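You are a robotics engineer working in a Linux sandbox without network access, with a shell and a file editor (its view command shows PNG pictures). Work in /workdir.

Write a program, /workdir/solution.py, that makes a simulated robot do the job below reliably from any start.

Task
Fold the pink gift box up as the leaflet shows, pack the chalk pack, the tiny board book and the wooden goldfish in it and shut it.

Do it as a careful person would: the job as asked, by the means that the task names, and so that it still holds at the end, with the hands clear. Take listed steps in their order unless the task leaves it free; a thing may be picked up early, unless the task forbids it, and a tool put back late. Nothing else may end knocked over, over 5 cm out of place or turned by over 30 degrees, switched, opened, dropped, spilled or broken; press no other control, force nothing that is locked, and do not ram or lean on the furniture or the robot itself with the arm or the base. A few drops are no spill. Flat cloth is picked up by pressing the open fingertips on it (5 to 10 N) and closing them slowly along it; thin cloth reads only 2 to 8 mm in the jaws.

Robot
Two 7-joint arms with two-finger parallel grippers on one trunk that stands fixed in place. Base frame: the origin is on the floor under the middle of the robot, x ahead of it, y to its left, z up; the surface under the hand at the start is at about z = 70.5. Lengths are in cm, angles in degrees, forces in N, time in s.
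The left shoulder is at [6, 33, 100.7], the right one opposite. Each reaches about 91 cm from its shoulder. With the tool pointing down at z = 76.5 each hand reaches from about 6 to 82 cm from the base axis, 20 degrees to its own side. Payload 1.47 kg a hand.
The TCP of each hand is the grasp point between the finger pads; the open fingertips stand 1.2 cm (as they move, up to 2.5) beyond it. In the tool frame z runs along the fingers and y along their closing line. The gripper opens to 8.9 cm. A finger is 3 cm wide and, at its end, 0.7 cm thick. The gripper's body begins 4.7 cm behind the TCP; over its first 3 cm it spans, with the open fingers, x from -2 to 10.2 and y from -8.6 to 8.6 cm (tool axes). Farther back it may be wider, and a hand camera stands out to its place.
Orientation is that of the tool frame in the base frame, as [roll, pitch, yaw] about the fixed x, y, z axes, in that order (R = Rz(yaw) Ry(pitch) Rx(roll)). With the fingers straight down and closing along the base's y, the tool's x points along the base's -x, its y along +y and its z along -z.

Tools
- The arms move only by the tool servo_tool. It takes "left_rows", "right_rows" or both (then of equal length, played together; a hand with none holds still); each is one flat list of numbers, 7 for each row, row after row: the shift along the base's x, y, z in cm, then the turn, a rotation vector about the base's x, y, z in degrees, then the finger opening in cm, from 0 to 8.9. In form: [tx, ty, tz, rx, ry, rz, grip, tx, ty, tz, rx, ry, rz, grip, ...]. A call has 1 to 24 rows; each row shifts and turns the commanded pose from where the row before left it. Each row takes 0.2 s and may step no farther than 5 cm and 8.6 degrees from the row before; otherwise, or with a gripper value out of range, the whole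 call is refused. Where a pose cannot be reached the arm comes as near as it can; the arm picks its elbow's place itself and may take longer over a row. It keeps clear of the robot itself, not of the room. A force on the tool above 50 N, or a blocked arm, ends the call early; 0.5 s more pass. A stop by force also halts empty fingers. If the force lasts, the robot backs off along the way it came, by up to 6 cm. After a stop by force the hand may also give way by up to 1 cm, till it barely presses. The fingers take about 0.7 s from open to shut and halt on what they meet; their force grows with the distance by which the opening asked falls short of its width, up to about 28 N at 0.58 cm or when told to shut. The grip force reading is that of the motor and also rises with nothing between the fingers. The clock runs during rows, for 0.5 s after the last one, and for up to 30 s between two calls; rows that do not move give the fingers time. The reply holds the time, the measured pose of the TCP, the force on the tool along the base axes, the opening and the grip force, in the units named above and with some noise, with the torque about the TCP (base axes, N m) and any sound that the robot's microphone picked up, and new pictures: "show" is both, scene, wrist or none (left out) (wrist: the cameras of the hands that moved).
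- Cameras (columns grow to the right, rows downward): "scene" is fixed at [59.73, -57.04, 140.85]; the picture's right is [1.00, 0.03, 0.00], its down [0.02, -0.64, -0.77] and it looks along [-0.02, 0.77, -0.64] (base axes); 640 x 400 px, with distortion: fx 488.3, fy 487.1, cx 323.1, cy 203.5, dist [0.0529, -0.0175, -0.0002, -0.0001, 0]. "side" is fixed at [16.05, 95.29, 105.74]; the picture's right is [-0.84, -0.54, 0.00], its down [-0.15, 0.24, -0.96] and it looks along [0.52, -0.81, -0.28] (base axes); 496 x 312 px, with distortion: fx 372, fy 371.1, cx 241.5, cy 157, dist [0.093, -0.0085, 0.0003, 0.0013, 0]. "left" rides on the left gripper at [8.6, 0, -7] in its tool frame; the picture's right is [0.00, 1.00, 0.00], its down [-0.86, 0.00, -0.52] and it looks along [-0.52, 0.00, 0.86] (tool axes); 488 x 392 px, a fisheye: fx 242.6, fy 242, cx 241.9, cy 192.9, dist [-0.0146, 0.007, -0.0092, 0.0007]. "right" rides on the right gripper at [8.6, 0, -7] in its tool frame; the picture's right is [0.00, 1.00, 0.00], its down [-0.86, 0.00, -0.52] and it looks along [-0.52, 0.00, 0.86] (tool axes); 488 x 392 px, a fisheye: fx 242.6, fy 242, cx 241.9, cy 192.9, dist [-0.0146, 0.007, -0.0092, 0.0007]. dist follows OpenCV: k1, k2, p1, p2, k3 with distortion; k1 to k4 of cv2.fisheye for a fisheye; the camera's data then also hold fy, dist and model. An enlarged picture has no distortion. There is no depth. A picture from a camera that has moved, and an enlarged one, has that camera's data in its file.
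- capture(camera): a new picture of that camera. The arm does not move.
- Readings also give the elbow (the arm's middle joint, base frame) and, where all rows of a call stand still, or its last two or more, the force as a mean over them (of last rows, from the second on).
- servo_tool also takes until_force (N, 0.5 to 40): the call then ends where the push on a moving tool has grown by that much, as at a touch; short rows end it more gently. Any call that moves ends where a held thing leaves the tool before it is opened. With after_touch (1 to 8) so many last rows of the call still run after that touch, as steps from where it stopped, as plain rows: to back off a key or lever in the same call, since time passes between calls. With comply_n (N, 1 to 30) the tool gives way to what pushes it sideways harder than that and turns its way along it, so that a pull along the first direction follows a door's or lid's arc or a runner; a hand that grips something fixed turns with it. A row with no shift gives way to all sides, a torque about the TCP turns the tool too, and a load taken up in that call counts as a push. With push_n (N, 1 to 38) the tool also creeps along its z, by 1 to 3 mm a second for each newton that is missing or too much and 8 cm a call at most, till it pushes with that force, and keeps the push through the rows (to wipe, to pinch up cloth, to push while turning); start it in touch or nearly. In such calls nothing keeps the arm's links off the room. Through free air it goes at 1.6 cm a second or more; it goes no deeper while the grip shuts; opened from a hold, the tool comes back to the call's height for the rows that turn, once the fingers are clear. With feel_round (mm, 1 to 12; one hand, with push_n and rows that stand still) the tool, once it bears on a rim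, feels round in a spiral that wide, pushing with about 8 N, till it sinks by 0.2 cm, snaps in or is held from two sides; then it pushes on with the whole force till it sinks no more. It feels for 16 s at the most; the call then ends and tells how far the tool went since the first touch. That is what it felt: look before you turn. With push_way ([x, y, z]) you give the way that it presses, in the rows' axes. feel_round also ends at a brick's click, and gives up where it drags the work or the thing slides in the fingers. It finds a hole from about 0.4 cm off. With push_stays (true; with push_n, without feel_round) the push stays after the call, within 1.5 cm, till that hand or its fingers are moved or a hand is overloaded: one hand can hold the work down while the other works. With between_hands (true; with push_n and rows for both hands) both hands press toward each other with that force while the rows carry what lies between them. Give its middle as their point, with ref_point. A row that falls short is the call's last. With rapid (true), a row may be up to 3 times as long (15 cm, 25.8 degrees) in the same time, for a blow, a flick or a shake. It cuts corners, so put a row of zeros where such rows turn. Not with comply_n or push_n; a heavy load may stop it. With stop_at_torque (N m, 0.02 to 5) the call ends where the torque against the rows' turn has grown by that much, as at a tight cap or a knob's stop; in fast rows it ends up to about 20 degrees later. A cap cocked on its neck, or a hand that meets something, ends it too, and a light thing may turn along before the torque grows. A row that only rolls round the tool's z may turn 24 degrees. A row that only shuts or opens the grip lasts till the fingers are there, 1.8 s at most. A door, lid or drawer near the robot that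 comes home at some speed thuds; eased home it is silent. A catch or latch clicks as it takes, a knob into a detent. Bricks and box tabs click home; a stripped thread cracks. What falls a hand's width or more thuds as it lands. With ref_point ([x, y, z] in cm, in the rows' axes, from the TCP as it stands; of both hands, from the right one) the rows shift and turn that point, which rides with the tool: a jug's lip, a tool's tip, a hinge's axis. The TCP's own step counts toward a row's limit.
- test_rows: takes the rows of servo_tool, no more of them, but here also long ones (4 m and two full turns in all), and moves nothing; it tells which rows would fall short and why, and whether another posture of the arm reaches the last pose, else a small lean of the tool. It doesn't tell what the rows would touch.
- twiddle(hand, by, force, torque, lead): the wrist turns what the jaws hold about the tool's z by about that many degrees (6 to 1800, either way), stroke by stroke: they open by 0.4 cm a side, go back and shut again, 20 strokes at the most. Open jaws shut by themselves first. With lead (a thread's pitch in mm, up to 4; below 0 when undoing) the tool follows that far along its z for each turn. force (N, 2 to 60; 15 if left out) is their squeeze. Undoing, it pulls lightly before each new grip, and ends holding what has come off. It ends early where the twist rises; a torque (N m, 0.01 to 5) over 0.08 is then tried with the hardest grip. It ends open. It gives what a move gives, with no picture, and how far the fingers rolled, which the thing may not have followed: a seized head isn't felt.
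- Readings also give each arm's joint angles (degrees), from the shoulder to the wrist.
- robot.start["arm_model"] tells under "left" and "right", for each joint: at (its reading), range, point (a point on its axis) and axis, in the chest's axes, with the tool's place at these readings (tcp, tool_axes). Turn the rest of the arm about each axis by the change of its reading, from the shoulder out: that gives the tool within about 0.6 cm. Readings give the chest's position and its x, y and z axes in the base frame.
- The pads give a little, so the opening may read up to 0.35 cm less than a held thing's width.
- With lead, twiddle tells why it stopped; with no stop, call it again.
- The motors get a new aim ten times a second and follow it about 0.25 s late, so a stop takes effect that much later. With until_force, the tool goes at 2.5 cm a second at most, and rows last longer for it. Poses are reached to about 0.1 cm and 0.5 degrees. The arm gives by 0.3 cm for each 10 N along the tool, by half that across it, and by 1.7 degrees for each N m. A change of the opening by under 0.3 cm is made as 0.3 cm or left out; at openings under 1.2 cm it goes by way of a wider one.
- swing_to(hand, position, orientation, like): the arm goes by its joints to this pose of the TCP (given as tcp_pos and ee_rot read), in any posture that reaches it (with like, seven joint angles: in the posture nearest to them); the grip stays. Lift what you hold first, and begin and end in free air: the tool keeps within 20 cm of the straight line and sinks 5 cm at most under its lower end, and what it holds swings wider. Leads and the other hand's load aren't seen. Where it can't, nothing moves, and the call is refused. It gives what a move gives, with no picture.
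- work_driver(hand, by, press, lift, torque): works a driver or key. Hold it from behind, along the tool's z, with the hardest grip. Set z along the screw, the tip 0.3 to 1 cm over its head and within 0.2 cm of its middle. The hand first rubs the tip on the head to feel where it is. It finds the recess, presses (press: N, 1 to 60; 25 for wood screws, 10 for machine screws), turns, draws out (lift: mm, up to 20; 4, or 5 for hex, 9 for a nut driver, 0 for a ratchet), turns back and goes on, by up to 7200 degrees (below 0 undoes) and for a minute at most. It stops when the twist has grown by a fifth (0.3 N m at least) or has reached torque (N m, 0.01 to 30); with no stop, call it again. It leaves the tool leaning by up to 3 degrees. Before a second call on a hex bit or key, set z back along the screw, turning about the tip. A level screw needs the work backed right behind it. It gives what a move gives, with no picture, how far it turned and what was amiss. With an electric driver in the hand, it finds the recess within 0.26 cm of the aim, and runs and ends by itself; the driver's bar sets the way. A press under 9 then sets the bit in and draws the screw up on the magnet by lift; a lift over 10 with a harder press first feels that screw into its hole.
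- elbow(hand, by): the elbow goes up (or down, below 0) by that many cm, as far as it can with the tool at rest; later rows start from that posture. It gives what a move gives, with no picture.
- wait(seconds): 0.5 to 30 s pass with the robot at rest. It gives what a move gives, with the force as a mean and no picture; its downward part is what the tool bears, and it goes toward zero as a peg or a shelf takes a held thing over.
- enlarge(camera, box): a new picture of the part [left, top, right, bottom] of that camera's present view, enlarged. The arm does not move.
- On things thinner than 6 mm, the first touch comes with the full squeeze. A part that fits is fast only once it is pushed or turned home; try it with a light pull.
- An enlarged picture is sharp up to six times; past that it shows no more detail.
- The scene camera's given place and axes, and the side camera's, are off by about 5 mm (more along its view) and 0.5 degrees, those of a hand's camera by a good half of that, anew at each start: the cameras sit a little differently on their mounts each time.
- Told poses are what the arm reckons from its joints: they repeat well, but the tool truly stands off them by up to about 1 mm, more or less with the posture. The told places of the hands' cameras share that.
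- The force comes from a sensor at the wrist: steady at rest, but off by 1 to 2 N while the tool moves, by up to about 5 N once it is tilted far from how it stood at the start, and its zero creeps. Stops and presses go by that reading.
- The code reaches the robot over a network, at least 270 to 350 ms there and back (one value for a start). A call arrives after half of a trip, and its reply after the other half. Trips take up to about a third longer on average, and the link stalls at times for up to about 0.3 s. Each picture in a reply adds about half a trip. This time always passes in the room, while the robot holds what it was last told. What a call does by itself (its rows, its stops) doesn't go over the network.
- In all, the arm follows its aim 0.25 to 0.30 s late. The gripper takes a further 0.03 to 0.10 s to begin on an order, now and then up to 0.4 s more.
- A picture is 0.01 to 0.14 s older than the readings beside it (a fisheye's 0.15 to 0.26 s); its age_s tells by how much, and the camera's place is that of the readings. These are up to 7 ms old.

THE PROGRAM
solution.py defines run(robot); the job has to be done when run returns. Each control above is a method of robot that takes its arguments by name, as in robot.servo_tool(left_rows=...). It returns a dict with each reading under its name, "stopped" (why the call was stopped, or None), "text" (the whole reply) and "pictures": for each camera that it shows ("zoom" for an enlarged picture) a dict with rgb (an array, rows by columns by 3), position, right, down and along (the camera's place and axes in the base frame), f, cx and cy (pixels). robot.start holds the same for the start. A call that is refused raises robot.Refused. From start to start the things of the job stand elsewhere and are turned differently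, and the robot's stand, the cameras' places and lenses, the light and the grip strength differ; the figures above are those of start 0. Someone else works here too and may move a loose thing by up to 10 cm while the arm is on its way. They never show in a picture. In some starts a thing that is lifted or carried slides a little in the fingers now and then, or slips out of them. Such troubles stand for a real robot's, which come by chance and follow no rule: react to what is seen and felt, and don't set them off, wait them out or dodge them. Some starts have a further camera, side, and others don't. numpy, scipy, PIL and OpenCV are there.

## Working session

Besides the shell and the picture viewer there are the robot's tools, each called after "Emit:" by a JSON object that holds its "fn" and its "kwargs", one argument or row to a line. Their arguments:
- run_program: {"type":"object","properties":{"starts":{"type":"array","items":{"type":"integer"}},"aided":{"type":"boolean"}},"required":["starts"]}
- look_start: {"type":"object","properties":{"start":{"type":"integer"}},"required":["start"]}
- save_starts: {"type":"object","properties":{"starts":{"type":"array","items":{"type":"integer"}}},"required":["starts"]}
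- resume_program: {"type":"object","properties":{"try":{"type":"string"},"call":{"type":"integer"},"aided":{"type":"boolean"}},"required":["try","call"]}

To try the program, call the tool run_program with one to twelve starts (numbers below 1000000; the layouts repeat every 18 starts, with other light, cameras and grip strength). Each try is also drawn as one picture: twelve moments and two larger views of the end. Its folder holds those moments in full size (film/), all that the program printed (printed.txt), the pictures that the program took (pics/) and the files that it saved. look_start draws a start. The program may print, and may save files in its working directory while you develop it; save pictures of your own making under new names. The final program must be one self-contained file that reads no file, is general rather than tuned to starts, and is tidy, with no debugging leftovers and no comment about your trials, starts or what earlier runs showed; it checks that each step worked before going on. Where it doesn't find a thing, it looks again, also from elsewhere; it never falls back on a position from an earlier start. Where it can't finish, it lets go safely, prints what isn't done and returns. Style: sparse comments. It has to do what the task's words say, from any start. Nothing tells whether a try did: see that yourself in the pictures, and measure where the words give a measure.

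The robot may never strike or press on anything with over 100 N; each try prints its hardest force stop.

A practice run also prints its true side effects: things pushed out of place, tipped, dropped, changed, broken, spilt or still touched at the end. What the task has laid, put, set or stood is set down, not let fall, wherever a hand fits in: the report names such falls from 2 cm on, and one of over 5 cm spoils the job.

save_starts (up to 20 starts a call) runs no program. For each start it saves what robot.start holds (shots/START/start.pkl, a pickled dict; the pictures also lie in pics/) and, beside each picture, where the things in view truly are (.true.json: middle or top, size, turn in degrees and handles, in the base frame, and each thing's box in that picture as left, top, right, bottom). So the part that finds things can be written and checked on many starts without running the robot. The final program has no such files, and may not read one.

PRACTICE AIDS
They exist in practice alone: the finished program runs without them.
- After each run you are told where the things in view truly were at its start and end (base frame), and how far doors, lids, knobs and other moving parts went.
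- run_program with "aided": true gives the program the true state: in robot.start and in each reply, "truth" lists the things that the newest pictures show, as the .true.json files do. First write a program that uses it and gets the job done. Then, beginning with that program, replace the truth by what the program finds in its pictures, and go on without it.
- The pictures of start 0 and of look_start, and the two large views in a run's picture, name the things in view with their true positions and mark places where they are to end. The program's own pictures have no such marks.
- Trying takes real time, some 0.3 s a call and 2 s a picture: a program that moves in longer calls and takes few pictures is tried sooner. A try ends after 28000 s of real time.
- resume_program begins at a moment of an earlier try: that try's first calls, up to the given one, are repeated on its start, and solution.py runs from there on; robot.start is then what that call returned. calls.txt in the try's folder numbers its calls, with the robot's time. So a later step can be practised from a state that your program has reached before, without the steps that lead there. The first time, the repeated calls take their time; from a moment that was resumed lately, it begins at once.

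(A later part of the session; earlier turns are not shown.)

```bash
cd /workdir && cat src/b_sight.py src/b_tfit.py
```

```text
# ---------------------------------------------------------------- pictures

CELL = 0.25
CORNER = vec(25, -55)
GROUND = np.stack(np.meshgrid(np.arange(25, 105, CELL), np.arange(-55, 75, CELL), [0.0], indexing="ij"), -1)[:, :, 0]


def sample(image, pixels):
    flat = pixels.reshape(-1, pixels.shape[-2], 2).astype(np.float32)
    return cv2.remap(image, flat[..., 0], flat[..., 1], cv2.INTER_LINEAR).reshape(pixels.shape[:-1] + image.shape[2:])


def pinkness(rgb):
    r, g, b = np.moveaxis(np.log(rgb + 3), -1, 0)
    return r + b - 2 * g


class View:
    """A hand camera's picture; `mount` is the shift and turn by which that camera is off its told place."""

    def __init__(self, picture, mount, other_hand):
        self.picture, self.mount, self.other_hand = picture, mount, other_hand
        self.rgb = cv2.GaussianBlur(picture["rgb"].astype(np.float32), (0, 0), 0.7)
        self.axes = Rotation.from_matrix(np.array([picture[k] for k in ("right", "down", "along")]).T).as_matrix()
        self.centre, self.focal = vec(picture["cx"], picture["cy"]), vec(picture["f"], picture["fy"])
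        rows, columns = np.indices(self.rgb.shape[:2])
        x, y = (columns - self.centre[0]) / self.focal[0], (rows - self.centre[1]) / self.focal[1]
        between_fingers = (np.abs(x) < 0.28) & (y < 0.56)
        self.open = ((np.hypot(x, y) < 0.98) & ((y < 0.11) | between_fingers)).astype(np.float32)

    @property
    def position(self):
        return self.picture["position"] + self.axes @ self.mount[:3]

    def project(self, points):
        local = (points - self.position) @ (self.axes @ rot(self.mount[3:]))
        radius = np.hypot(local[..., 0], local[..., 1]) + 1e-9
        angle = np.arctan2(radius, local[..., 2])
        bent = np.minimum(angle, 1.2)
        angle = angle * (1 + bent ** 2 * np.polyval(self.picture["dist"][::-1], bent ** 2))
        return self.centre + self.focal * local[..., :2] * (angle / radius)[..., None]

    def from_above(self, height):
        """The picture laid on a level plane, and where it shows that plane."""
        pixels = self.project(GROUND + height * Z)
        return sample(self.rgb, pixels), sample(self.open, pixels) > 0.99


def cells(points):
    index = np.round((points[..., :2] - CORNER) / CELL).astype(int)
    return tuple(np.clip(index[..., i], 0, GROUND.shape[i] - 1) for i in (0, 1))


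def stamp(outlines, yaw, radius):
    mask, n = np.zeros((2 * radius + 1,) * 2, np.uint8), radius
    for outline in outlines:
        points = np.asarray(outline) @ rot(yaw * Z)[:2, :2].T / CELL + n
        cv2.fillPoly(mask, [np.round(points[:, ::-1] * 16).astype(np.int32)], 1, shift=4)
    return mask.astype(np.float32)


def match(evidence, outlines, yaws, rim):
    """Where a flat shape lies best: evidence for it inside, against it in a rim all round. Returns x, y, yaw, score."""
    radius = int((max(np.linalg.norm(o, axis=1).max() for o in outlines) + rim) / CELL) + 2
    padded, best = np.pad(evidence.astype(np.float32), radius), (0, 0, 0, -1)
    for yaw in yaws:
        inside = stamp(outlines, yaw, radius)
        around = cv2.dilate(inside, np.ones((int(2 * rim / CELL) + 1,) * 2)) - inside
        scores = cv2.matchTemplate(padded, (inside / inside.sum() - around / around.sum()) / 2, cv2.TM_CCORR)
        at = np.unravel_index(scores.argmax(), scores.shape)
        if scores[at] > best[3]:
            best = (*GROUND[at][:2], yaw, scores[at])
    return vec(*best)


def rectangle(length, width):
    return np.array([(1, 1), (-1, 1), (-1, -1), (1, -1)]) * (length / 2, width / 2)


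TRAY_SHAPE = rectangle(27, 20)


def find_blank(views):
    evidence = np.zeros(GROUND.shape[:2])
    for view in views:
        rgb, seen = view.from_above(TABLE + CARD)
        evidence += seen * np.clip((pinkness(rgb) - 0.08) / 0.1, -1, 1)
    outlines = [panel[3] for panel in PANELS.values()]
    yaw = match(np.clip(evidence, -1, 1), outlines, range(-180, 180, 8), 2.0)[2]
    found = match(np.clip(evidence, -1, 1), outlines, yaw + np.arange(-5, 6), 2.0)
    return found[:3] if found[3] > 0.65 else None


def footprint(outlines, place, rim=0.0):
    mask = np.zeros(GROUND.shape[:2], np.uint8)
    for outline in outlines:
        points = (np.asarray(outline) @ rot(place[2] * Z)[:2, :2].T + place[:2] - CORNER) / CELL
        cv2.fillPoly(mask, [np.round(points[:, ::-1] * 16).astype(np.int32)], 1, shift=4)
    return distance_to(mask > 0) <= rim


def distance_to(mask):
    return cv2.distanceTransform((~mask).astype(np.uint8), cv2.DIST_L2, 5) * CELL


class Room:
    """The table's near edge, the tray, and how far each spot is from the tray and from other things."""

    def __init__(self, views, place):
        flat = [panel[3] for panel in PANELS.values()]
        blank = footprint(flat, place, 1.5)
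        tint, seen = self.off_table_colour(views, footprint(flat, place, 5) & ~blank & (GROUND[..., 0] > place[0] - 4))
        lighter = np.where(seen & ~blank, np.clip(tint[..., 0], 0, 0.25), np.nan)[:, np.abs(GROUND[0, :, 1] - place[1]) < 30]
        rows = np.array([np.median(row[~np.isnan(row)]) if (~np.isnan(row)).sum() > 20 else 0.25 for row in lighter])
        steps = np.convolve(np.pad(rows, 6, "edge"), [-1] * 6 + [0] + [1] * 6, "valid")
        self.edge = GROUND[np.argmax(steps * (GROUND[:, 0, 0] < place[0])), 0, 0]
        table = seen & ~blank & (GROUND[..., 0] > self.edge + 1)
        odd = np.clip(np.linalg.norm(tint, axis=-1) / 0.06 - 1, -1, 1)
        self.tray = match(table * odd - 0.5 * blank, [TRAY_SHAPE], range(0, 180, 3), 1.5)
        tray = footprint([TRAY_SHAPE], self.tray, 0.3)
        things = table & (np.linalg.norm(tint, axis=-1) > 0.13) & ~footprint([TRAY_SHAPE], self.tray, 2.5)
        self.from_things = distance_to(cv2.morphologyEx(things.astype(np.uint8), cv2.MORPH_OPEN, np.ones((5, 5))) > 0)
        self.from_tray = distance_to(tray) - distance_to(~tray)

    @staticmethod
    def off_table_colour(views, table):
        """Each spot's colour against that of the table, from the view that is nearest to it."""
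        total, weight = np.zeros(GROUND.shape[:2] + (2,)), np.zeros(GROUND.shape[:2] + (1,))
        for view in views:
            rgb, seen = view.from_above(TABLE)
            rgb = cv2.GaussianBlur(rgb, (0, 0), 1.2)
            colour = np.stack([pinkness(rgb), np.log((rgb[..., 0] + 3) / (rgb[..., 1] + 3))], -1)
            if (seen & table).sum() > 300:
                nearness = seen[..., None] * (40 / np.linalg.norm(GROUND + TABLE * Z - view.position, axis=-1, keepdims=True)) ** 12
                total += (colour - np.median(colour[seen & table], axis=0)) * nearness
                weight += nearness
        return total / (weight + 1e-12), weight[..., 0] > 0

    def clearance(self, points):
        """How far points in the base frame are from other things, and the low ones from the tray with its toys."""
        at = cells(points)
        return np.minimum(self.from_things[at] - 1, np.maximum(self.from_tray[at], points[..., 2] - TRAY - 1.7))


def toy_mask(toy, rgb):
    r, g, b = np.moveaxis(np.log(rgb + 3), -1, 0)
    if toy == "chalk pack":
        return (b - r > 0.25) & (b - g > 0.1)
    return (r - g > 0.38) & (g - b > 0.45) if toy == "wooden goldfish" else (g - r > 0.25) & (g - b > 0.2)


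def find_toy(toy, view, floor, where):
    """Middle, heading of the long side, length and width of a toy that lies on this floor, within the mask `where`."""
    length, width, height = TOYS[toy]
    rgb, seen = view.from_above(floor + height / 2)
    mask = cv2.morphologyEx((toy_mask(toy, rgb) & seen).astype(np.uint8), cv2.MORPH_CLOSE, np.ones((3, 3)))
    whole, best = distance_to(~seen) > 0.5, (0.55, None)
    for contour in cv2.findContours(mask, cv2.RETR_EXTERNAL, cv2.CHAIN_APPROX_NONE)[0]:
        at = contour[:, 0, 1], contour[:, 0, 0]
        if len(contour) < 30 or not whole[at].all() or where[at].mean() < 0.6:
            continue
        middle, sides, yaw = cv2.minAreaRect(GROUND[at][:, :2].astype(np.float32))
        misfit = abs(np.log(max(sides) / (length + 0.3))) + abs(np.log(max(min(sides), 0.1) / (width + 0.3)))
        if misfit < best[0]:
            best = (misfit, vec(*middle, yaw + 90 * (sides[1] > sides[0]), max(sides), min(sides)))
    return best[1]


# ---------------------------------------------------------------- fitting the box to pictures

def _creased(name):
    """For each stretch of a panel's rim, whether another panel joins it there."""
    middles = (RIMS[name] + FOLLOWING[name])[:, :2] / 2
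    others = [np.float32(panel[3]) for other, panel in PANELS.items() if name == panel[0] or other == PANELS[name][0]]
    return np.array([any(cv2.pointPolygonTest(o, tuple(m), True) > -0.02 for o in others) for m in middles])


def _mark(u0, u1, v0, v1, shade):
    return _rim([(u0, v0), (u1, v0), (u1, v1), (u0, v1)], 3.0), shade


MARKS = {("floor", True): [_mark(1.75 * a, 3.95 * a, 7.95 * b, 8.3 * b, 0) for a in (1, -1) for b in (1, -1)],
         ("lid", False): [_mark(18.2, 19.8, -7.8, 7.8, 0), _mark(11.2, 21.5, 3.85, 5.5, 0),
                          _mark(12.6, 14.4, -4.2, 0.5, 110), _mark(15.4, 17.2, -5.3, 1.6, 110)]}
FOLLOWING = {name: np.roll(rim, -1, 0) for name, rim in RIMS.items()}
CREASED = {name: _creased(name) for name in PANELS}
OUTWARD = {name: np.cross(FOLLOWING[name] - rim, Z) * cv2.contourArea(np.float32(rim[:, :2]), True) for name, rim in RIMS.items()}
SOFT = 0.3
HAND_PARTS = [((-1.8, 1.8), (1.5, 5.4), (2.7, -5)), ((-6, 4), (5.4, 5.2), (-4.5, -16)),
              ((3, 10.8), (2.4, 2.4), (-6, -13)), ((-5, 5), (5, 6), (-15, -34))]


class Silhouette:
    """How pink each pixel of a view is, to be compared with the box drawn as that camera would see it."""
    FINE = 3

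    def __init__(self, view):
        self.view, self.open = view, view.open.copy()
        p, R, grip = view.other_hand
        for xs, ys, zs in HAND_PARTS:
            corners = np.array([(x, side * (y + grip / 2), z) for x in xs for y, z in zip(ys, zs) for side in (1, -1)])
            cv2.fillConvexPoly(self.open, cv2.convexHull(view.project(p + corners @ R.T).round().astype(np.int32)), 0)
        pink = pinkness(view.rgb)
        bright = view.rgb.sum(-1) > 45
        level = np.percentile(pink[(pink > 0.12) & bright & (self.open > 0)].tolist() + [0.3], 35)
        smooth, near = cv2.blur(pink, (3, 3)), np.ones((7, 7))
        ground = np.minimum(cv2.erode(smooth, near), level - 0.3)
        self.pink = np.clip((pink - ground) / (level - ground), 0, 1) * (cv2.dilate(smooth * bright, near) > level - 0.12)
        self.window = None

    def frame(self, box, blur):
        pixels, pad = self.view.project(box.point(box.outline())), 12 + 2 * blur ** 2
        low = np.clip(pixels.min(0) - pad, 0, np.array(self.pink.shape[::-1]) - 20).astype(int)
        high = np.maximum(pixels.max(0) + pad, low + 20).astype(int)
        self.window, self.blur = (slice(low[1], high[1]), slice(low[0], high[0])), blur

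    def draw(self, box):
        eye, slabs = box.local(self.view.position), []
        for name, (R, t) in panel_frames(box.angles).items():
            rim, seen_from = RIMS[name], (eye - t) @ R
            half, facing = Z * CARD / 2 * np.sign(seen_from[2]), np.sum((seen_from - rim) * OUTWARD[name], 1) > 0
            sides = np.stack([rim + half, rim - half, FOLLOWING[name] - half, FOLLOWING[name] + half], 1)
            shapes = [(rim[None] + half, 255), (sides[facing & CREASED[name]], 255), (sides[facing & ~CREASED[name]], 90)]
            shapes += [(mark[None] + half, shade) for mark, shade in MARKS.get((name, half[2] > 0), ())]
            middle = t + R @ rim.mean(0)
            slabs.append((np.linalg.norm(middle - eye) + 100 * (middle[2] < 0.7), [(t + points @ R.T, shade) for points, shade in shapes]))
        shapes = [shape for _, shapes in sorted(slabs, key=lambda slab: -slab[0]) for shape in shapes if len(shape[0])]
        pixels = self.view.project(box.point(np.concatenate([points.reshape(-1, 3) for points, _ in shapes])))
        pixels = (((pixels - (self.window[1].start, self.window[0].start) + 0.5) * self.FINE - 0.5) * 16).round().astype(np.int32)
        canvas = np.zeros(np.multiply(self.pink[self.window].shape, self.FINE), np.uint8)
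        for (points, shade), part in zip(shapes, np.split(pixels, np.cumsum([points.size // 3 for points, _ in shapes]))):
            cv2.fillPoly(canvas, part.reshape(len(points), -1, 2), shade, shift=4)
        return cv2.resize(canvas, None, fx=1 / self.FINE, fy=1 / self.FINE, interpolation=cv2.INTER_AREA).astype(np.float32) / 255

    def misfit(self, box):
        drawn = np.maximum(0, 1.25 * cv2.GaussianBlur(self.draw(box), (0, 0), 1.15) - 0.25)
        error = (drawn - self.pink[self.window]) * self.open[self.window]
        step = max(1, int(self.blur))
        return cv2.GaussianBlur(error, (0, 0), self.blur)[::step, ::step].ravel() * step

    def mismatch(self, box):
        """The share of the drawn box that isn't pink in the picture."""
        drawn = self.draw(box) * self.open[self.window]
        return np.sum(drawn * (self.pink[self.window] < 0.3)) / max(drawn.sum(), 1) + (drawn.sum() < 1000)


def cost_of(error, surprise):
    return np.sum(np.hypot(error, SOFT) - SOFT) * 2 * SOFT + np.sum(surprise ** 2)


def least_misfit(misfit, x, belief, spread, nudge, rounds):
    """Gauss-Newton from x, given a belief that holds to within `spread`; large errors count for less."""
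    error = misfit(x)
    for _ in range(rounds):
        J = np.array([(misfit(x + step) - misfit(x - step)) / (2 * step.sum()) for step in np.diag(nudge)])
        weighted = J * (SOFT / np.hypot(error, SOFT))
        step = -np.linalg.solve(weighted @ J.T + np.diag(spread ** -2.0), weighted @ error + (x - belief) / spread ** 2)
        tried = [(x + f * step, misfit(x + f * step)) for f in (0.5, 1, 2)] + [(x, error)]
        before, (x, error) = x, min(tried, key=lambda pair: cost_of(pair[1], (pair[0] - belief) / spread))
        if np.abs((x - before) / nudge).max() < 0.25:
            break
    return x


def misfits(silhouettes, box):
    return np.concatenate([silhouette.misfit(box) for silhouette in silhouettes])


def calibrate(box, silhouettes, mounts):
    """Finds the place of the flat blank together with the true mounts of the hands' cameras."""
    def misfit(x):
        mounts[1][:], mounts[-1][:] = x[3:9], x[9:]
        return misfits(silhouettes, Box(*x[:3]))

    x = belief = np.r_[box.place, np.zeros(12)]
    for blur in (3, 1.2):
        for silhouette in silhouettes:
            silhouette.frame(box, blur)
        nudge = blur * np.r_[0.1, 0.1, 0.35, ([0.1] * 3 + [0.17] * 3) * 2]
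        x = least_misfit(misfit, x, belief, np.r_[3, 3, 5, [0.3] * 12], nudge, 3)
    misfit(x)
    box.place = x[:3]
    return max(silhouette.mismatch(box) for silhouette in silhouettes)


def fit_box(box, silhouettes, loose):
    """The box as the pictures show it; `loose` gives the angles that may be off, and by how much."""
    names = list(loose)

    def box_of(x):
        return Box(*x[:3], box.angles | dict(zip(names, x[3:])))

    def misfit(x):
        return misfits(silhouettes, box_of(x))

    belief = x = np.r_[box.place, [box.angles[name] for name in names]]
    spread, nudge = np.r_[2, 2, 5, list(loose.values())], np.r_[0.12, 0.12, 0.5, [1.5] * len(names)]
    for blur in (5, 2.2, 1):
        for silhouette in silhouettes:
            silhouette.frame(box_of(x), blur)
        for i in 3 + np.flatnonzero(spread[3:] > 10) if blur > 1 else ():
            options = [np.where(np.arange(len(x)) == i, angle, x) for angle in np.arange(0, 121, 2 * blur)] + [x]
            x = min(options, key=lambda option: cost_of(misfit(option), (option - belief) / spread))
        x = least_misfit(misfit, x, belief, spread, nudge * blur, 4)
    return box_of(x)


def search_box(box, silhouettes):
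    """The best of a coarse grid of places round the last one."""
    for silhouette in silhouettes:
        silhouette.frame(box, 8)
    shifts = [(x, y, yaw) for x in span(-12, 12, 3) for y in span(-12, 12, 3) for yaw in (-24, 0, 24)]
    return best_of([Box(*(box.place + shift), box.angles) for shift in shifts], silhouettes)


def best_of(boxes, silhouettes):
    return min(boxes, key=lambda box: cost_of(misfits(silhouettes, box), 0))
```

```bash
cd /workdir && cat src/c_ways.py
```

```text
# ---------------------------------------------------------------- ways of the fingertips (box frame, left side)

HIGH = 26.0
BESIDE, ABOVE, LOW = vec(-99, 19, 12), vec(-99, -99, HIGH), vec(-99, -99, 12)
FINGERTIPS = np.array([(x * a, y * b, z) for a in (1, -1) for b in (1, -1) for x, y, z in (
    (1.2, 0.65, 0), (1.48, 0.65, -0.12), (1.6, 0.65, -0.4), (0.7, 1.3, -1.0))])


def between(keys, steps=6):
    return [key for a, b in zip(keys, keys[1:]) for key in np.linspace(a, b, steps, endpoint=False)] + [keys[-1]]


def porch(pose, by, side):
    """The way in to a pose: from at least so far out and up as `side` says, then along the fingers."""
    near = backed(pose, by)
    return [shifted(near, np.maximum(0, side - tips_of(near))), near]


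def poke(point, normal, R):
    """Shut fingers that touch a face at this point."""
    return tips_at(point - normal * np.max(FINGERTIPS @ R.T @ normal), R, 0.0)


def pad_behind(edge, along, normal, R, grip, depth, outward):
    """The outer pad behind a panel's edge, with the fingertip `depth` past that edge."""
    if R[:, 2] @ normal < 0:
        return tips_at(edge + depth * R[:, 2], R, grip, outward)
    return tips_at(edge - depth * along - 1.3 * abs(R[:, 0] @ normal) * normal, R, grip, outward)


def look_pose(around, height=33.0, away=21.0, lean=18.0):
    R = tool(around, lean, around)
    return away * heading(around) + height * Z - R @ vec(8.6, 0, -7), R, 8.9


USUAL = (120, 105, 90, 75, 135, 60, 150)
DRAG = tips_at(vec(1, 2, CARD), tool(90), 8.4)
HOLD_MIDDLE = poke(vec(2.8, 1.0, CARD), -Z, tool(0, 40, 90))
HOLD_FLOOR = poke(vec(0.7, 6.0, CARD), -Z, tool(228, 40, 90))
HOLD_SIDE = poke(vec(0.3, 13.8, CARD), -Z, tool(0, 40, 90))
CLAMP = tips_at(vec(-5.4, 4.2, 3.2), tool(90, 30, 90), 0.0)
SEAT = poke(vec(-1, 8.5, 6.2), -Z, tool(90, 15, 180))
BACKING = poke(vec(5.54, 0, 4.3), -U, tool(-30, 60, 55))
LID_PRESS = tips_at(vec(-3.6, 0, 6.1), tool(90), 0.0)


def front_way(a):
    edge, axes = outside_at("front", {"front": a}, -11.15, 3.5)
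    R = rot(-np.interp(a, [0, 45, 90], [30, 15, 0]) * V) @ rot(-np.interp(a, [45, 100], [0, 15]) * U) @ tool(90)
    grip = np.interp(a, [60, 110], [5.5, 3.0])
    return pad_behind(edge, -axes[:, 0], axes[:, 2], R, grip, np.interp(a, [0, 45], [2.0, 1.3]), -U)


WING_EDGE, WING_OUTWARD = vec(20.2, 10.2, 0), vec(0.948, 0.317, 0)


def prise_way(lid, past):
    """Shut fingers flat against the wing's edge, `past` beyond it."""
    point, _ = outside_at("left wing", {"lid": lid}, *(WING_EDGE - past * WING_OUTWARD)[:2])
    return poke(point, -WING_OUTWARD, tool(108.5))


def back_lift_way(a, lid):
    """The outer pad under the flap's left edge; it turns to stay flat on that edge."""
    edge, _ = outside_at("flap", {"back": a, "lid": lid}, np.interp(a, [0, 62], [23.5, 24.5]), 7.2)
    R = rot(-34 * U) @ tool(-np.degrees(np.arctan2(sind(34) * sind(a + lid), cosd(a + lid))))
    return tips_at(edge + min(2.6, (edge[2] - 0.55) / cosd(34)) * R[:, 2], R, 4.0, U + V)


def back_way(a, lid, u, lean=0.0):
    """Shut fingers behind the lid with their tips at u; short of upright their side meets the flap's edge."""
    edge, axes = outside_at("lid", {"back": a, "lid": lid}, 26.75, -2)
    R = rot(lean * V) @ tool(0, max(0, 20 - 2 * lean), 90)
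    if a + lid + lean < 90:
        return tips_at(edge + R @ vec(1.6, 0, 27.15 - u), R, 0.0)
    return poke(edge - (26.75 - u) * axes[:, 0], axes[:, 2], R)


def ear_way(wall, wall_angle, b):
    """Shut fingers low on the ear, where their push hardly tilts its wall."""
    ear, front = "left " + wall + " ear", wall == "front"
    point, axes = outside_at(ear, {wall: wall_angle, ear: b}, -7.4 if front else 7.1, 12.1)
    toward = np.interp(b, [90, 150], [110, 95]) if front else np.interp(b, [0, 70, 150], [62, 118, 128])
    return poke(point, axes[:, 2], tool(20, 48, toward))


def lid_grip(back, lid, out=0):
    """The pads on the lid from above; they lie across its crease with the flap."""
    point, axes = outside_at("lid", {"back": back, "lid": lid}, 20.4, 3.3)
    R = rot(-(back + lid - 90) * V) @ tool(90, out, 90)
    return tips_at(point + CARD / 2 * axes[:, 2], R, CARD)


def side_tool(out, forward):
    return rot(-out * U) @ rot(-forward * V) @ tool(0)


def side_angles(a, b):
    top = np.interp(b, [0, 26, 48, 115, 162, 180], [0, 14, 27, 97, 97, 82])
    return {"left outer": a, "left top": top, "left inner": b - top}


def side_way(a, b, depth):
    """The outer pad behind the inner wall, with the outer wall raised by a and the inner one by b more."""
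    edge, axes = outside_at("left inner", side_angles(a, b), -1.5, 20.82)
    R = side_tool(38, np.interp(a, [40, 85], [0, 15]))
    return pad_behind(edge, axes[:, 1], axes[:, 2], R, 5.0, depth, V)


SIDE_KEYS = [(7, 8, 2.0), (20, 14, 2.2), (40, 20, 2.6), (90, 25, 3.0), (90, 67, 2.55), (90, 110, 2.1)]


def side_fork_way(a, b):
    """The inner finger rolls the inner wall over while the outer one backs the outer wall."""
    reach = np.interp(b, [90, 150, 180], [2.8, 4.2, 3.55])
    point, axes = outside_at("left inner", side_angles(a, b), -1.5, 15.31 + reach)
    out = np.interp(a + b, [140, 180, 225], [36, 25, 0])
    R = side_tool(out, np.interp(out, [10, 36], [24, 15]))
    point = point - 1.3 * abs(R[:, 0] @ axes[:, 2]) * axes[:, 2]
    outer = np.interp(b, [50, 90, 120, 180], [10.4, 9.4, 9.15, 8.97]) + 8 * cosd(a)
    return tips_at(point, R, min(4.5, (outer - point[1]) / cosd(out)), -V)


def stow_pose(u, v, height, lean, grip):
    return tips_at(vec(u, v, height), tool(180, lean, 180), grip)


PEEK = stow_pose(-2, 0, 15, 15, 8.9)


def wing_way(back, lid, b):
    point, axes = outside_at("left wing", {"back": back, "lid": lid, "left wing": b}, 17.3, 11.4)
    toward = np.interp(b, [0, 70, 160], [70, 110, 135])
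    return poke(point, axes[:, 2], tool(toward + 180, 68, toward))


def flap_grip(back, lid, f):
    """From the side, so that bending the flap only rolls the wrist."""
    point, axes = outside_at("flap", {"back": back, "lid": lid, "flap": f}, 25.5, 4.5)
    R = rot(-(back + lid + f - 90) * V) @ tool(90, 82, 90)
    return tips_at(point + CARD / 2 * axes[:, 2], R, CARD)


FLAP_KEYS = [(2.6, 20.5), (2.4, 19.3), (1.3, 17.8), (0.5, 16.4), (0.2, 15.4), (-0.1, 14.6)]
WEDGE_KEYS = [(16, 108, 2.5, 4.2, 15), (18, 109, 2.7, 4.2, 15), (30, 110, 4.2, 4.1, 8), (45, 111, 5.5, 4.0, 0),
              (56, 111, 5.5, 4.0, 0), (62, 111, 5.5, 3.9, 0), (67, 110, 5.5, 3.6, 0)]
LID_KEYS = [(67, 15, 5.8, 5.5), (69, 12, 7.0, 5.5), (76, 5, 7.5, 5.2), (83, 0, 7.5, 4.5)]


def flap_way(u, z):
    """The front finger presses the flap down; the back one waits behind the lid."""
    return tips_at(vec(u, 1.15, z), tool(90, np.interp(z, [14.6, 19.3], [15, 28]), 90), 7.0, -U)


def wedge_way(lid, flap, on_lid, on_flap, out):
    """One fingertip on the lid and one on the flap, each so far from the crease between them."""
    angles = {"back": 90, "lid": lid, "flap": flap}
    a, b = outside_at("lid", angles, 21.55 - on_lid, 1)[0], outside_at("flap", angles, 21.55 + on_flap, 1)[0]
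    tilt = rot(-np.degrees(np.arctan2(a[2] - b[2], a[0] - b[0])) * V)
    return tips_at(a + tilt @ Z * 1.25 * sind(out), tilt @ tool(90, out, 90), np.linalg.norm(a - b), U)


def lid_way(lid, lean, grip, on_lid):
    point, _ = outside_at("lid", {"back": 90, "lid": lid}, 21.55 - on_lid, 1)
    return tips_at(point, rot(-lean * V) @ tool(90), grip, U)


# ---------------------------------------------------------------- where the box has to lie for each step

class Needs:
    """Poses of the working hand and of the other one, and spots (u, v) that must be on the table or past its edge."""

    def __init__(self, work, other, on_table=((-5.4, 4.2), (-5.4, -4.2)), off_table=()):
        self.work, self.other = work, other
        self.on_table, self.off_table = (np.array([(*p, 0) for p in spots]).reshape(-1, 3) for spots in (on_table, off_table))
        self.clamped = any(pose is CLAMP for pose in other)

    def ways(self, s):
        return [(hand, way) for hand, way in ((s, self.work), (-s, self.other)) if way]

    def lack_of_room(self, s, places, room, margin):
        body = np.array([(0, 1, 2.4), (0, -1, 2.4), (0, 8.6, -6), (0, -8.6, -6), (10.4, 0, -8), (0, 0, -20)])
        points = [pose[0] + (body + np.outer([1, -1, 0, 0, 0, 0], V) * pose[2] / 2) @ pose[1].T
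                  for pose in (Box(0, 0, 0).world(way, hand) for hand, way in self.ways(s)) for pose in pose]
        lack = np.maximum(0, 1.8 + margin - room.clearance(placed(np.concatenate(points) - TABLE * Z, places)).min(1))
        on, off = (placed(spots * (1, s, 1), places)[..., 0] - room.edge for spots in (self.on_table, self.off_table))
        return lack + np.maximum(0, 0.3 + 0.7 * margin - on).sum(1) + np.maximum(0, off + 0.9 + 0.9 * margin).sum(1)

    def lack_of_reach(self, s, places, arms, margin):
        return sum(arms[hand].shortfall([pose for place in places for pose in Box(*place).world(way, hand)], 0.7 + 1.8 * margin)
                   .reshape(len(places), -1).max(1) for hand, way in self.ways(s))


def placed(points, places):
    """Points of the box frame in the base frame, for each of several places of the box."""
    turns = Rotation.from_euler("z", places[:, 2:], degrees=True).as_matrix()
    return points @ turns.mT + np.c_[places[:, :2], np.full(len(places), TABLE)][:, None]


def entered(way, by, side):
    return porch(way[0], by, side) + way


CLAMPING = entered([CLAMP], 9, BESIDE)
FOR_FRONT = Needs(entered([shifted(front_way(0), -2 * U)] + [front_way(a) for a in (45, 90, 148)], 2, LOW),
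                  entered([HOLD_MIDDLE], 6, BESIDE), on_table=[(-2, 0)], off_table=[(-10, 1.9), (-10, 5.1)])
FOR_BACK = Needs(entered([prise_way(0, -2.5)], 0, LOW) + entered([shifted(back_lift_way(0, 12), 2.5 * V), back_lift_way(63, 35)], 0, LOW)
                 + entered([shifted(back_way(28, 18, 23.5), 3 * U), back_way(98, 33, 24)], 0, LOW + 6 * Z)
                 + entered([back_way(68, 17, 12, 24), back_way(148, 12, 11.6, 5)], 0, ABOVE),
                 [pose for hold in (HOLD_MIDDLE, HOLD_FLOOR, HOLD_SIDE) for pose in entered([hold], 6, BESIDE)],
                 on_table=[(-1, 0), (-2, -7), (-2, -14.2)])
FOR_EARS = Needs([pose for wall in ("back", "front") for pose in entered([ear_way(wall, 85, b) for b in (-20, 30, 90, 158)], 7, BESIDE)],
                 CLAMPING)
FOR_SIDE = Needs(entered([shifted(side_way(*SIDE_KEYS[0]), V)] + [side_way(*key) for key in SIDE_KEYS[2:]], 5, BESIDE)
                 + [side_fork_way(25, 57), side_fork_way(90, 120), side_fork_way(90, 180), SEAT], CLAMPING)
FOR_SQUARING = Needs(entered([lid_grip(75, 18), lid_grip(98, -20)], 9, ABOVE), CLAMPING)
FOR_PACKING = Needs([stow_pose(0.7, v, z, lean, 5) for v, lean in ((-3.2, 10), (3.2, 10), (0, 20)) for z in (1.2, 9)] + [PEEK], [])
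FOR_WING = Needs(entered([wing_way(90, 0, b) for b in (-25, 70, 165)], 7, BESIDE), entered([lid_grip(90, 0, 35)], 9, ABOVE))
FOR_SHUTTING = Needs(entered([flap_grip(90, 0, 0), flap_grip(90, 0, 92)], 9, BESIDE)
                     + entered([flap_way(*FLAP_KEYS[0]), flap_way(*FLAP_KEYS[-1]), wedge_way(*WEDGE_KEYS[3]), LID_PRESS], 4.5, ABOVE),
                     entered([shifted(BACKING, 2 * U)], 6, BESIDE), on_table=[(-6, 9), (-6, -9)])
```

```bash
cd /workdir && cat src/d_ops.py
```

```text
# ---------------------------------------------------------------- looking, holding and shifting the box

DOWN = [0, 0, -1]


class Bench:
    def __init__(self, robot):
        self.bot = Robot(robot)
        self.mounts = {s: np.zeros(6) for s in HAND}
        self.box = self.room = None
        self.before, self.seated, self.tolerated = {}, set(), {}
        self.holder, self.held_at, self.pressing = None, None, False

    def go(self, s, way, **options):
        return self.bot.move(s, self.box.world(way, s), **options)

    def glide(self, s, pose, **options):
        self.bot.glide(s, self.box.world([pose], s)[0], **options)

    def planned(self, s):
        p, R, grip = self.bot.aim(s)
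        M = np.eye(3) if s > 0 else FLIP
        return M @ self.box.local(p), M @ self.box.axes.T @ R @ M, grip

    def reaches(self, s, way, box=None, margin=0.7):
        return not self.bot.arms[s].shortfall((box or self.box).world(way, s), margin).any()

    def enter(self, s, pose, by, side):
        """Brings the hand from free air to `by` short of the pose."""
        far, near = porch(pose, by, side)
        self.glide(s, far)
        self.go(s, [near])

    def leave(self, s, by, side):
        far, near = porch(self.planned(s), by, side)
        self.go(s, [near], step=2.0)
        self.go(s, [far], step=3.5)

    def lift(self, s, by):
        self.bot.move(s, [shifted(self.bot.aim(s), by * Z)], step=0.5)

    # looking

    def views(self, *hands):
        self.bot.settle(*hands, show="wrist")
        return [View(self.bot.reading["pictures"][HAND[s]], self.mounts[s], self.bot.measured(-s)) for s in hands]

    def outlook(self, s, choices, height=33.0, away=21.0, box=None):
        """The first of these sides from which the hand can look at the box with ease."""
        poses = [(box or self.box).world([look_pose(around, height, away + more)], s)[0] for more in (0, 8) for around in choices]
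        wound = np.abs([self.bot.arms[s].twist(p, R) for p, R, _ in poses]) - 135
        return poses[np.argmin(self.bot.arms[s].shortfall(poses, 2.0) + np.maximum(0, wound) / 10)]

    def stand_back(self, s, box=None):
        self.bot.glide(s, self.outlook(s, USUAL, away=31.0, box=box))

    def survey(self):
        """Finds the blank and what lies round it, and calibrates the hands' cameras on the blank."""
        for x, y in ((54, 38), (46, 48), (62, 28), (54, 38)):
            for s in HAND:
                self.bot.glide(s, (vec(x, y if s > 0 else y - 48, TABLE + 37), tool(70 * s), 8.9), together=True)
            wide = self.views(1, -1)
            place = find_blank(wide)
            if place is None:
                continue
            self.box, views = Box(*place), wide[:]
            for choices, height, away in (((65, 80, 50, 95), 23.0, 23.0), (USUAL, 33.0, 21.0)):
                for s in HAND:
                    self.bot.straighten(s)
                for s in HAND:
                    self.bot.glide(s, self.outlook(s, choices, height, away), together=True)
                views += self.views(1, -1)
            if calibrate(self.box, [Silhouette(view) for view in views], self.mounts) < 0.04:
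                self.room = Room(wide, self.box.place)
                return wide
            for mount in self.mounts.values():
                mount[:] = 0
        raise Failed("the flat box isn't to be seen")

    def expect(self, angles):
        """What a step is to change; the next look starts from these angles and searches them anew."""
        self.before = {name: self.box.angles[name] for name in angles} | self.before
        self.box.angles.update(angles)

    def update(self, views):
        """Fits the box to new pictures; returns whether they show it."""
        silhouettes, angles = [Silhouette(view) for view in views], self.box.angles
        springy = ["lid", "flap"] + ["back"] * (len(self.seated) < 2) + ["front"] * (len(self.seated) < 2 and self.held_at is not CLAMP)
        springy += [HAND[s] + " " + part for s in HAND if s not in self.seated for part in ("outer", "top", "inner")]
        loose = {name: 4 for name in springy if angles[name]} | dict.fromkeys(self.before, 25)
        box = fit_box(self.box, silhouettes, loose)
        if any(abs(box.angles[name] - angles[name]) > 9 for name in self.before):
            box = best_of([box, fit_box(Box(*self.box.place, angles | self.before), silhouettes, loose)], silhouettes)
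        if max(silhouette.mismatch(box) for silhouette in silhouettes) > 0.05:
            box = fit_box(search_box(self.box, silhouettes), silhouettes, dict.fromkeys(loose, 25))
            if max(silhouette.mismatch(box) for silhouette in silhouettes) > 0.08:
                return False
        self.box, self.before = box, {}
        return True

    def look(self):
        free = sorted((s for s in HAND if s != self.holder), key=lambda s: not self.bot.queue[s])
        for choices, height in ((USUAL, 33.0), ((75, 60, 90, 45), 38.0), ((150, 165, 110, 200), 38.0)):
            for s in free:
                pose = self.outlook(s, choices, height)
                if np.linalg.norm(pose[0] - self.bot.aim(s)[0]) > 2.5:
                    self.bot.glide(s, pose)
            if self.update(self.views(*free)):
                for s in free:
                    self.bot.straighten(s)
                return
        raise Failed("the box isn't to be seen")

    # holding

    def holds(self, s, pose):
        if self.holder == s and self.held_at is pose:
            return True
        self.let_go()
        return False

    def now_holding(self, s, pose):
        self.holder, self.held_at = s, pose
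        self.look()
        if np.linalg.norm((self.planned(s)[0] - pose[0])[:2]) > 2.0:
            raise Failed("the box isn't where it was")

    def hold_down(self, s, pose, force, side=BESIDE):
        if self.holds(s, pose):
            return
        self.enter(s, shifted(pose, 2 * Z), 2.5, side)
        if self.go(s, [shifted(pose, 2 * Z), shifted(pose, 0.3 * Z)], step=1.0, until_force=8):
            raise Failed("the fingers meet something above the card")
        self.bot.stay(s, 10, push_n=force, push_way=DOWN, push_stays=True)
        slack = self.bot.force(s) * (1, 1, 0) / 35
        if np.linalg.norm(slack) > 0.05:
            self.bot.move(s, [shifted(self.bot.aim(s), slack)], rest=3, push_n=force, push_way=DOWN, push_stays=True)
        self.now_holding(s, pose)

    def pinch(self, s, pose, opening, side):
        """Takes a panel by its faces."""
        self.enter(s, opened(pose, opening), 7, side)
        if self.go(s, [opened(pose, opening)], step=1.5, until_force=8):
            raise Failed("the fingers meet something on their way in")
        self.bot.grip(s, 1.4, step=0.6)
        self.bot.grip(s, 0.0)
        self.bot.stay(s, 1)
        if not 0.1 < self.bot.pose(s)[2] < 0.7:
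            raise Failed("the card isn't between the fingers")

    def clamp(self, s):
        """Holds the box by its front wall."""
        if not self.holds(s, CLAMP):
            lean = np.clip(90 - self.box.angles["front"], -10, 20)
            self.pinch(s, CLAMP, 3.5 + 0.15 * abs(lean), BESIDE)
            self.box.angles["front"] = 90
            self.now_holding(s, CLAMP)

    def press(self):
        if not self.pressing:
            self.bot.stay(self.holder, 7, push_n=9, push_way=DOWN, push_stays=True)
        self.pressing = True

    def ease(self):
        """Takes the downward push off without letting go."""
        if self.pressing:
            self.lift(self.holder, 0.03 * max(0, self.bot.force(self.holder)[2]) + 0.05)
            self.bot.settle(self.holder)
        self.pressing = False

    def let_go(self):
        s, pinching = self.holder, self.held_at is CLAMP or self.held_at is not None and self.held_at[2] == CARD
        if s is None:
            return
        self.ease()
        side = LOW if self.held_at is DRAG else BESIDE
        self.holder = self.held_at = None
        if pinching:
            self.bot.grip(s, 4.0)
        else:
            self.lift(s, 1.5)
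        self.leave(s, 8 if pinching else 4, side)
        if not pinching:
            self.bot.settle(s)

    def retreat(self):
        """Takes both hands off the box, whatever they were doing."""
        self.bot.carrying = False
        for s in sorted(HAND, key=lambda s: s == self.holder):
            try:
                if s == self.holder:
                    self.let_go()
                elif tips_of(self.bot.pose(s))[2] < TABLE + HIGH - 1:
                    width = self.bot.pose(s)[2]
                    if self.bot.aim(s)[2] < width - 0.1:
                        self.bot.grip(s, min(8.9, width + 2.5))
                    self.leave(s, 8, ABOVE)
                self.bot.settle(s)
            except Failed:
                self.bot.sent[s] = self.bot.measured(s)

    # shifting

    def plan(self, needs, sides):
        """The working side and the place to which the box has to go first, if any."""
        now, outline = self.box.place, self.box.outline()

        def lack(s, places, margin):
            return needs.lack_of_room(s, places, self.room, margin) + needs.lack_of_reach(s, places, self.bot.arms, margin)

        here = {s: lack(s, now[None], 0)[0] for s in sides}
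        if min(here.values()) <= self.tolerated.get((needs, sides), 0):
            return min(sides, key=here.get), None
        places = np.array([(self.room.edge + x, y, yaw) for x in np.arange(1.5, 15) for y in range(4, 42, 2) for yaw in range(-48, 55, 6)])
        least = min(0.8, self.room.clearance(self.box.point(outline)).min())
        crowded = sum(np.maximum(0, wanted - self.room.clearance(placed(outline, now + (places - now) * f)).min(1))
                      for f, wanted in ((0.25, least), (0.5, least), (0.75, least), (1, 2.0)))
        effort = np.linalg.norm(places[:, :2] - now[:2], axis=1) / 20 + (abs(places[:, 2] - now[2]) + abs(places[:, 2] - 5)) / 80
        best = (np.inf, None, None)
        for s in sides:
            cost = effort + 0.5 * sides.index(s) + 5 * (crowded + needs.lack_of_room(s, places, self.room, 1))
            for batch in np.array_split(np.argsort(cost)[:1600], 20):
                if cost[batch[0]] >= best[0]:
                    break
                total = cost[batch] + 5 * needs.lack_of_reach(s, places[batch], self.bot.arms, 1)
                if total.min() < best[0]:
                    best = (total.min(), s, places[batch[total.argmin()]])
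        _, s, goal = best
        there = lack(s, goal[None], 0)[0]
        self.tolerated[needs, sides] = there + 0.5 * (there > 0)
        return s, goal if there < here[s] - 0.1 else None

    def bring(self, needs, *sides):
        """Shifts the box to where both hands can do a step; returns the side that is to work."""
        for _ in range(4):
            s, goal = self.plan(needs, sides)
            if goal is None:
                return s
            if self.box.angles["front"] < 60:
                self.drag(goal)
            else:
                hands = [self.holder] * (self.held_at is CLAMP) + [-s] * needs.clamped
                able = [h for h in hands if all(self.reaches(h, [CLAMP], box) for box in (self.box, Box(*goal)))]
                self.slide((able + [1])[0], goal)
            self.look()
        raise Failed("the box doesn't go where it is needed")

    def take_along(self, goal, **options):
        """The holding hand takes the box to the goal; the other one keeps out of the way."""
        s, start = self.holder, self.box.place
        pose = self.planned(s)
        if s * (start[1] - goal[1]) > 2 or abs(goal[2] - start[2]) > 15:
            self.stand_back(-s, Box(*(goal + start) / 2))
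        self.bot.move(s, [Box(*(start + (goal - start) * f)).world([pose], s)[0] for f in span(0, 1, 0.25)[1:]], **options)
        self.box.place = goal

    def drag(self, goal):
        if not self.holds(1, DRAG):
            self.stand_back(-1)
            self.hold_down(1, DRAG, 12, LOW)
        way = goal - self.box.place
        beyond = np.r_[way[:2] * (0.05 + 0.6 / max(1.0, np.linalg.norm(way[:2]))), 0.15 * way[2]]
        self.take_along(goal + beyond, step=0.9, turn=3, rest=2, push_n=12, push_way=DOWN)
        self.box.place = goal
        self.let_go()

    def slide(self, s, goal):
        self.clamp(s)
        self.ease()
        self.take_along(goal, step=1.2, turn=3.5)


# ---------------------------------------------------------------- the steps of the job

SLOTS = {"chalk pack": (2.9, 0.0), "wooden goldfish": (-3.2, 0.0), "tiny board book": (-0.3, 0.9)}


class Job(Bench):
    def __init__(self, robot):
        super().__init__(robot)
        self.toys, self.packed = {}, {}

    def angle(self, *parts, side=None):
        return sum(self.box.angles[HAND[side] + " " + part if side else part] for part in parts)

    def expect_side(self, s, **angles):
        self.expect({HAND[s] + " " + part.replace("_", " "): angle for part, angle in angles.items()})

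    def fold_front(self):
        s = self.bring(FOR_FRONT, 1, -1)
        self.hold_down(-s, HOLD_MIDDLE, 22)
        first = max(0, self.angle("front") - 20)
        outside = shifted(front_way(first), -2 * U)
        self.expect({"front": 81})
        self.enter(s, outside, 2, LOW)
        self.go(s, [outside] + [front_way(a) for a in span(first, 148, 6)], step=0.8, rest=2)
        self.bot.wait(4)
        self.go(s, [front_way(a) for a in span(148, 68, 10)], step=1.2)
        self.leave(s, 5, LOW)

    def prise_lid(self, force):
        """Lifts the lid by friction on its wing's edge until its crease keeps a bend."""
        def push(lid):
            return dict(push_n=force, push_way=(self.box.axes @ (-rot(-lid * V) @ WING_OUTWARD * (1, s, 1))).tolist())

        s = self.bring(FOR_BACK, 1, -1)
        self.hold_down(-s, HOLD_MIDDLE, 22)
        beside = prise_way(0, -0.8)
        self.enter(s, shifted(beside, 0.7 * Z), 0, LOW)
        if not self.go(s, [shifted(beside, -0.8 * Z)], step=0.15, until_force=2.5):
            raise Failed("the fingers don't find the table")
        off = (self.planned(s)[0] - beside[0])[2] * Z - 0.03 * Z
        self.expect({"lid": 13})
        self.go(s, [shifted(prise_way(0, past), off) for past in (-0.8, 0.3)], step=0.2)
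        self.bot.stay(s, 6, **push(0))
        self.bot.sent[s] = self.box.world([prise_way(0, 0.3)], s)[0]
        for lid in (0, 17, 34):
            self.go(s, [prise_way(lid + more, 0.3) for more in (8.5, 17)], step=0.3, **push(lid + 8.5))
            if np.linalg.norm(self.bot.force(s)) < 2:
                break
        self.go(s, [shifted(self.planned(s), 3.5 * WING_OUTWARD)], step=0.6)
        self.leave(s, 0, LOW + 4 * Z)

    def lift_back(self):
        s = self.bring(FOR_BACK, 1, -1)
        self.hold_down(-s, HOLD_FLOOR, 22)
        back, lid = self.angle("back"), self.angle("lid")
        way = [back_lift_way(a, lid + min(20, (a - back) * 4 / 3)) for a in span(back, 63, 3)]
        outside = shifted(way[0], 2.5 * V)
        self.expect({"back": 27, "lid": 16})
        self.enter(s, shifted(outside, 1.5 * Z), 0, LOW)
        self.go(s, [outside, way[0]], step=0.5)
        self.go(s, way, step=1.6, rest=2)
        self.go(s, way[:len(way) // 4:-2], step=2.2)
        self.go(s, [shifted(self.planned(s), 5 * V)])
        self.leave(s, 0, LOW + 9 * Z)

    def push_back(self, top):
        """First by the flap's edge, where the fingers get behind; once the wall stands, low down and far over."""
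        s = self.bring(FOR_BACK, 1, -1)
        self.hold_down(-s, HOLD_SIDE, 26)
        back, lid = self.angle("back"), self.angle("lid")
        if back < 60:
            keys = [(back, lid, 23.5, 0), (60, lid + 15, 24.0, 0), (98, lid + 15, 24.0, 0), (112, lid + 6, 16, 6)]
        else:
            keys = [(back, lid, 12, max(15, 115 - back - lid)), (100, lid, 12, 15)]
        way = [back_way(*key) for key in between(keys + [(122, lid, 12, 10), (top, lid - 6, 11.6, 5)], 7)]
        self.expect({"back": 86, "lid": lid})
        self.enter(s, shifted(way[0], 3 * U), 0, LOW + 6 * Z if back < 40 else ABOVE)
        self.go(s, way, step=1.6, rest=2)
        self.bot.wait(10)
        self.go(s, [back_way(*key) for key in between([(top, lid - 6, 11.6, 5), (110, lid, 12, 10), (68, lid, 12, 24)], 5)], step=1.3)
        self.leave(s, 0, ABOVE)

    def steady(self, needs, *sides):
        s = self.bring(needs, *sides)
        self.clamp(-s)
        self.press()
        return s

    def unfolded_ears(self, s):
        return [wall for wall in ("back", "front") if self.angle(wall + " ear", side=s) < 76]

    def fold_ears(self, s, top):
        self.steady(FOR_EARS, s)
        for wall in self.unfolded_ears(s):
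            lean, first = self.angle(wall), self.angle(wall + " ear", side=s) - 20
            self.expect({HAND[s] + " " + wall + " ear": 89, "back": self.angle("back")})
            self.enter(s, ear_way(wall, lean, first), 7, BESIDE)
            self.go(s, [ear_way(wall, lean, first)], step=1.5)
            self.go(s, [ear_way(wall, lean, b) for b in span(first, top, 9)], step=0.8, rest=8)
            self.go(s, [ear_way(wall, lean, b) for b in span(top, 65, 14)], step=1.2)
            self.leave(s, 8, BESIDE)

    def square_lid(self, more):
        """Stands the back wall upright and straightens the lid, so that neither is in the side wall's way."""
        s = self.steady(FOR_SQUARING, 1, -1)
        now = self.angle("back"), self.angle("lid")
        over = 98 + more * (now[0] < 82), -20 - more * (sum(now) > 92)
        self.expect({"back": 84, "lid": -2})
        self.pinch(s, lid_grip(*now), 7.0, ABOVE)
        self.go(s, [opened(lid_grip(*key), 0.0) for key in between([now, over], 10)], step=0.5, turn=2.5, rest=12)
        self.go(s, [opened(lid_grip(88, -3), 0.0)], step=0.5, turn=2.5, rest=1)
        self.bot.grip(s, 5.0)
        self.leave(s, 9, ABOVE)

    def raise_side(self, s):
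        """The holding hand tips the box, so that the other one gets a finger under the side."""
        self.steady(FOR_SIDE, s)
        a, b = self.angle("outer", side=s), self.angle("top", "inner", side=s)
        keys = [key for key in SIDE_KEYS if key[0] > a + 5]
        way = [side_way(*key) for key in between([(a - 8, b, 2.0)] * (a > 12) + keys, 7)]
        self.expect_side(s, outer=50, top=42, inner=12)
        if a <= 12:
            self.ease()
            level, pivot = self.planned(-s), (9.0 if self.angle("outer", side=-s) > 60 else 20.8) * V
            tip = rot(-np.degrees(2.9 / (20.8 + pivot[1])) * U)
            self.go(-s, [(pivot + tip @ (level[0] - pivot), tip @ level[1], 0.0)], step=0.3, turn=1)
        self.enter(s, shifted(way[0], V), 5, BESIDE)
        self.go(s, [shifted(way[0], V), way[0]], step=0.9)
        if a <= 12:
            self.go(-s, [level], step=0.3, turn=1)
            self.press()
        self.go(s, way, step=0.9)
        self.go(s, [shifted(self.planned(s), vec(0, v, 5)) for v in (3, 14)], step=1.5)
        self.leave(s, 0, BESIDE)

    def lock_side(self, s, force):
        """Rolls the inner wall over the ears, squeezes the double wall and presses its tabs down into their slots."""
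        self.steady(FOR_SIDE, s)
        a, b = self.angle("outer", side=s), self.angle("top", "inner", side=s) + 3
        self.expect_side(s, outer=90, top=88, inner=92)
        if a < 80 or b < 160:
            keys = [(a - 25, b), (a, b), (90, b + 15)]
            self.enter(s, side_fork_way(*keys[0]), 5, BESIDE)
            self.go(s, [side_fork_way(*key) for key in between(keys)], step=0.8)
            self.go(s, [side_fork_way(90, x) for x in span(b + 15, 180, 4.5)], step=0.45, rest=1)
            self.bot.grip(s, 0.0)
            self.bot.stay(s, 3)
            self.bot.grip(s, 3.0)
            self.go(s, [backed(self.planned(s), 2), shifted(backed(self.planned(s), 2), 3.5 * Z)], step=1.2)
            self.glide(s, shifted(SEAT, 1.5 * Z))
        else:
            self.enter(s, shifted(SEAT, 1.5 * Z), 3, BESIDE)
        if self.go(s, [shifted(SEAT, 0.2 * Z)], step=0.3, until_force=8) and tips_of(self.planned(s))[2] > 7.3:
            raise Failed("the wall stands too high")
        self.bot.stay(s, 12, push_n=force, push_way=DOWN)
        height = (self.bot.pose(s)[0] - self.box.world([SEAT], s)[0][0])[2]
        self.lift(s, 2)
        self.leave(s, 4, BESIDE)
        if -0.7 < height < -0.05:
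            self.seated.add(s)
            self.box.angles.update({HAND[s] + " top": 90, HAND[s] + " inner": 90, "back": 89})

    def fold_wing(self, s, top):
        self.bring(FOR_WING, s)
        if self.holder != -s or self.held_at is CLAMP:
            self.let_go()
            pose = lid_grip(self.angle("back"), self.angle("lid"), 35)
            self.pinch(-s, pose, 6.0, ABOVE)
            self.now_holding(-s, pose)
        back, lid, first = self.angle("back"), self.angle("lid"), self.angle("wing", side=s) - 25
        self.expect_side(s, wing=91)
        self.enter(s, wing_way(back, lid, first), 7, BESIDE)
        self.go(s, [wing_way(back, lid, first)], step=1.5)
        self.go(s, [wing_way(back, lid, b) for b in span(first, top, 9)], step=0.8, rest=12)
        self.go(s, [wing_way(back, lid, b) for b in span(top, 65, 14)], step=1.2)
        self.leave(s, 8, BESIDE)

    def back_up(self):
        """One hand stands behind the back wall; returns the other."""
        s = self.bring(FOR_SHUTTING, -1, 1)
        if not self.holds(-s, BACKING):
            self.look()
            self.enter(-s, shifted(BACKING, 2 * U), 6, BESIDE)
            self.go(-s, [shifted(BACKING, 2 * U), shifted(BACKING, 0.5 * U)], step=1.5)
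            self.go(-s, [BACKING], step=0.3)
            self.now_holding(-s, BACKING)
        return s

    def bend_flap(self, top):
        s = self.back_up()
        back, lid, now = self.angle("back"), self.angle("lid"), self.angle("flap")
        self.expect({"flap": 47, "lid": lid})
        self.pinch(s, flap_grip(back, lid, now), 6.0, BESIDE)
        self.go(s, [opened(flap_grip(back, lid, f), 0.0) for f in span(now, top, 5)], turn=5.5, rest=10)
        self.go(s, [opened(flap_grip(back, lid, f), 0.0) for f in span(top, top - 44, 7)])
        self.bot.grip(s, 2.0)
        self.leave(s, 9, BESIDE)

    def tuck(self, more):
        """Brings the lid down with its flap held in, until the flap is inside the front wall."""
        s = self.back_up()
        lid, flap = self.angle("lid"), self.angle("flap")
        keys = [(key[0], key[1] + more, *key[2:]) for key in WEDGE_KEYS if key[0] > lid + 8 or key[0] > 60]
        if lid < 14:
            way = [flap_way(*key) for key in FLAP_KEYS]
        else:
            way = [wedge_way(*key) for key in between([(lid - 5, max(flap - 10, 48), 4.5, 4.0, 8), keys[0]], 8)]
        self.expect({"flap": 97, "lid": 82})
        self.enter(s, way[0], 4.5, ABOVE)
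        self.go(s, way[:1], step=1.5)
        self.go(s, way, step=0.4)
        self.go(s, [wedge_way(*key) for key in between(keys, 5)], step=0.45, turn=3.5)
        self.go(s, [lid_way(*key) for key in between(LID_KEYS, 5)], step=0.45, turn=3.5, rest=2)
        self.lift(s, 1.5)
        self.leave(s, 0, ABOVE)

    def press_lid(self):
        s = self.back_up()
        self.expect({"flap": 88, "lid": 91})
        self.enter(s, shifted(LID_PRESS, 4 * Z), 0, ABOVE)
        self.go(s, [shifted(LID_PRESS, -0.3 * Z)], step=0.3, until_force=9)
        self.bot.stay(s, 10, push_n=10, push_way=DOWN)
        self.lift(s, 2)
        self.leave(s, 0, ABOVE)
```

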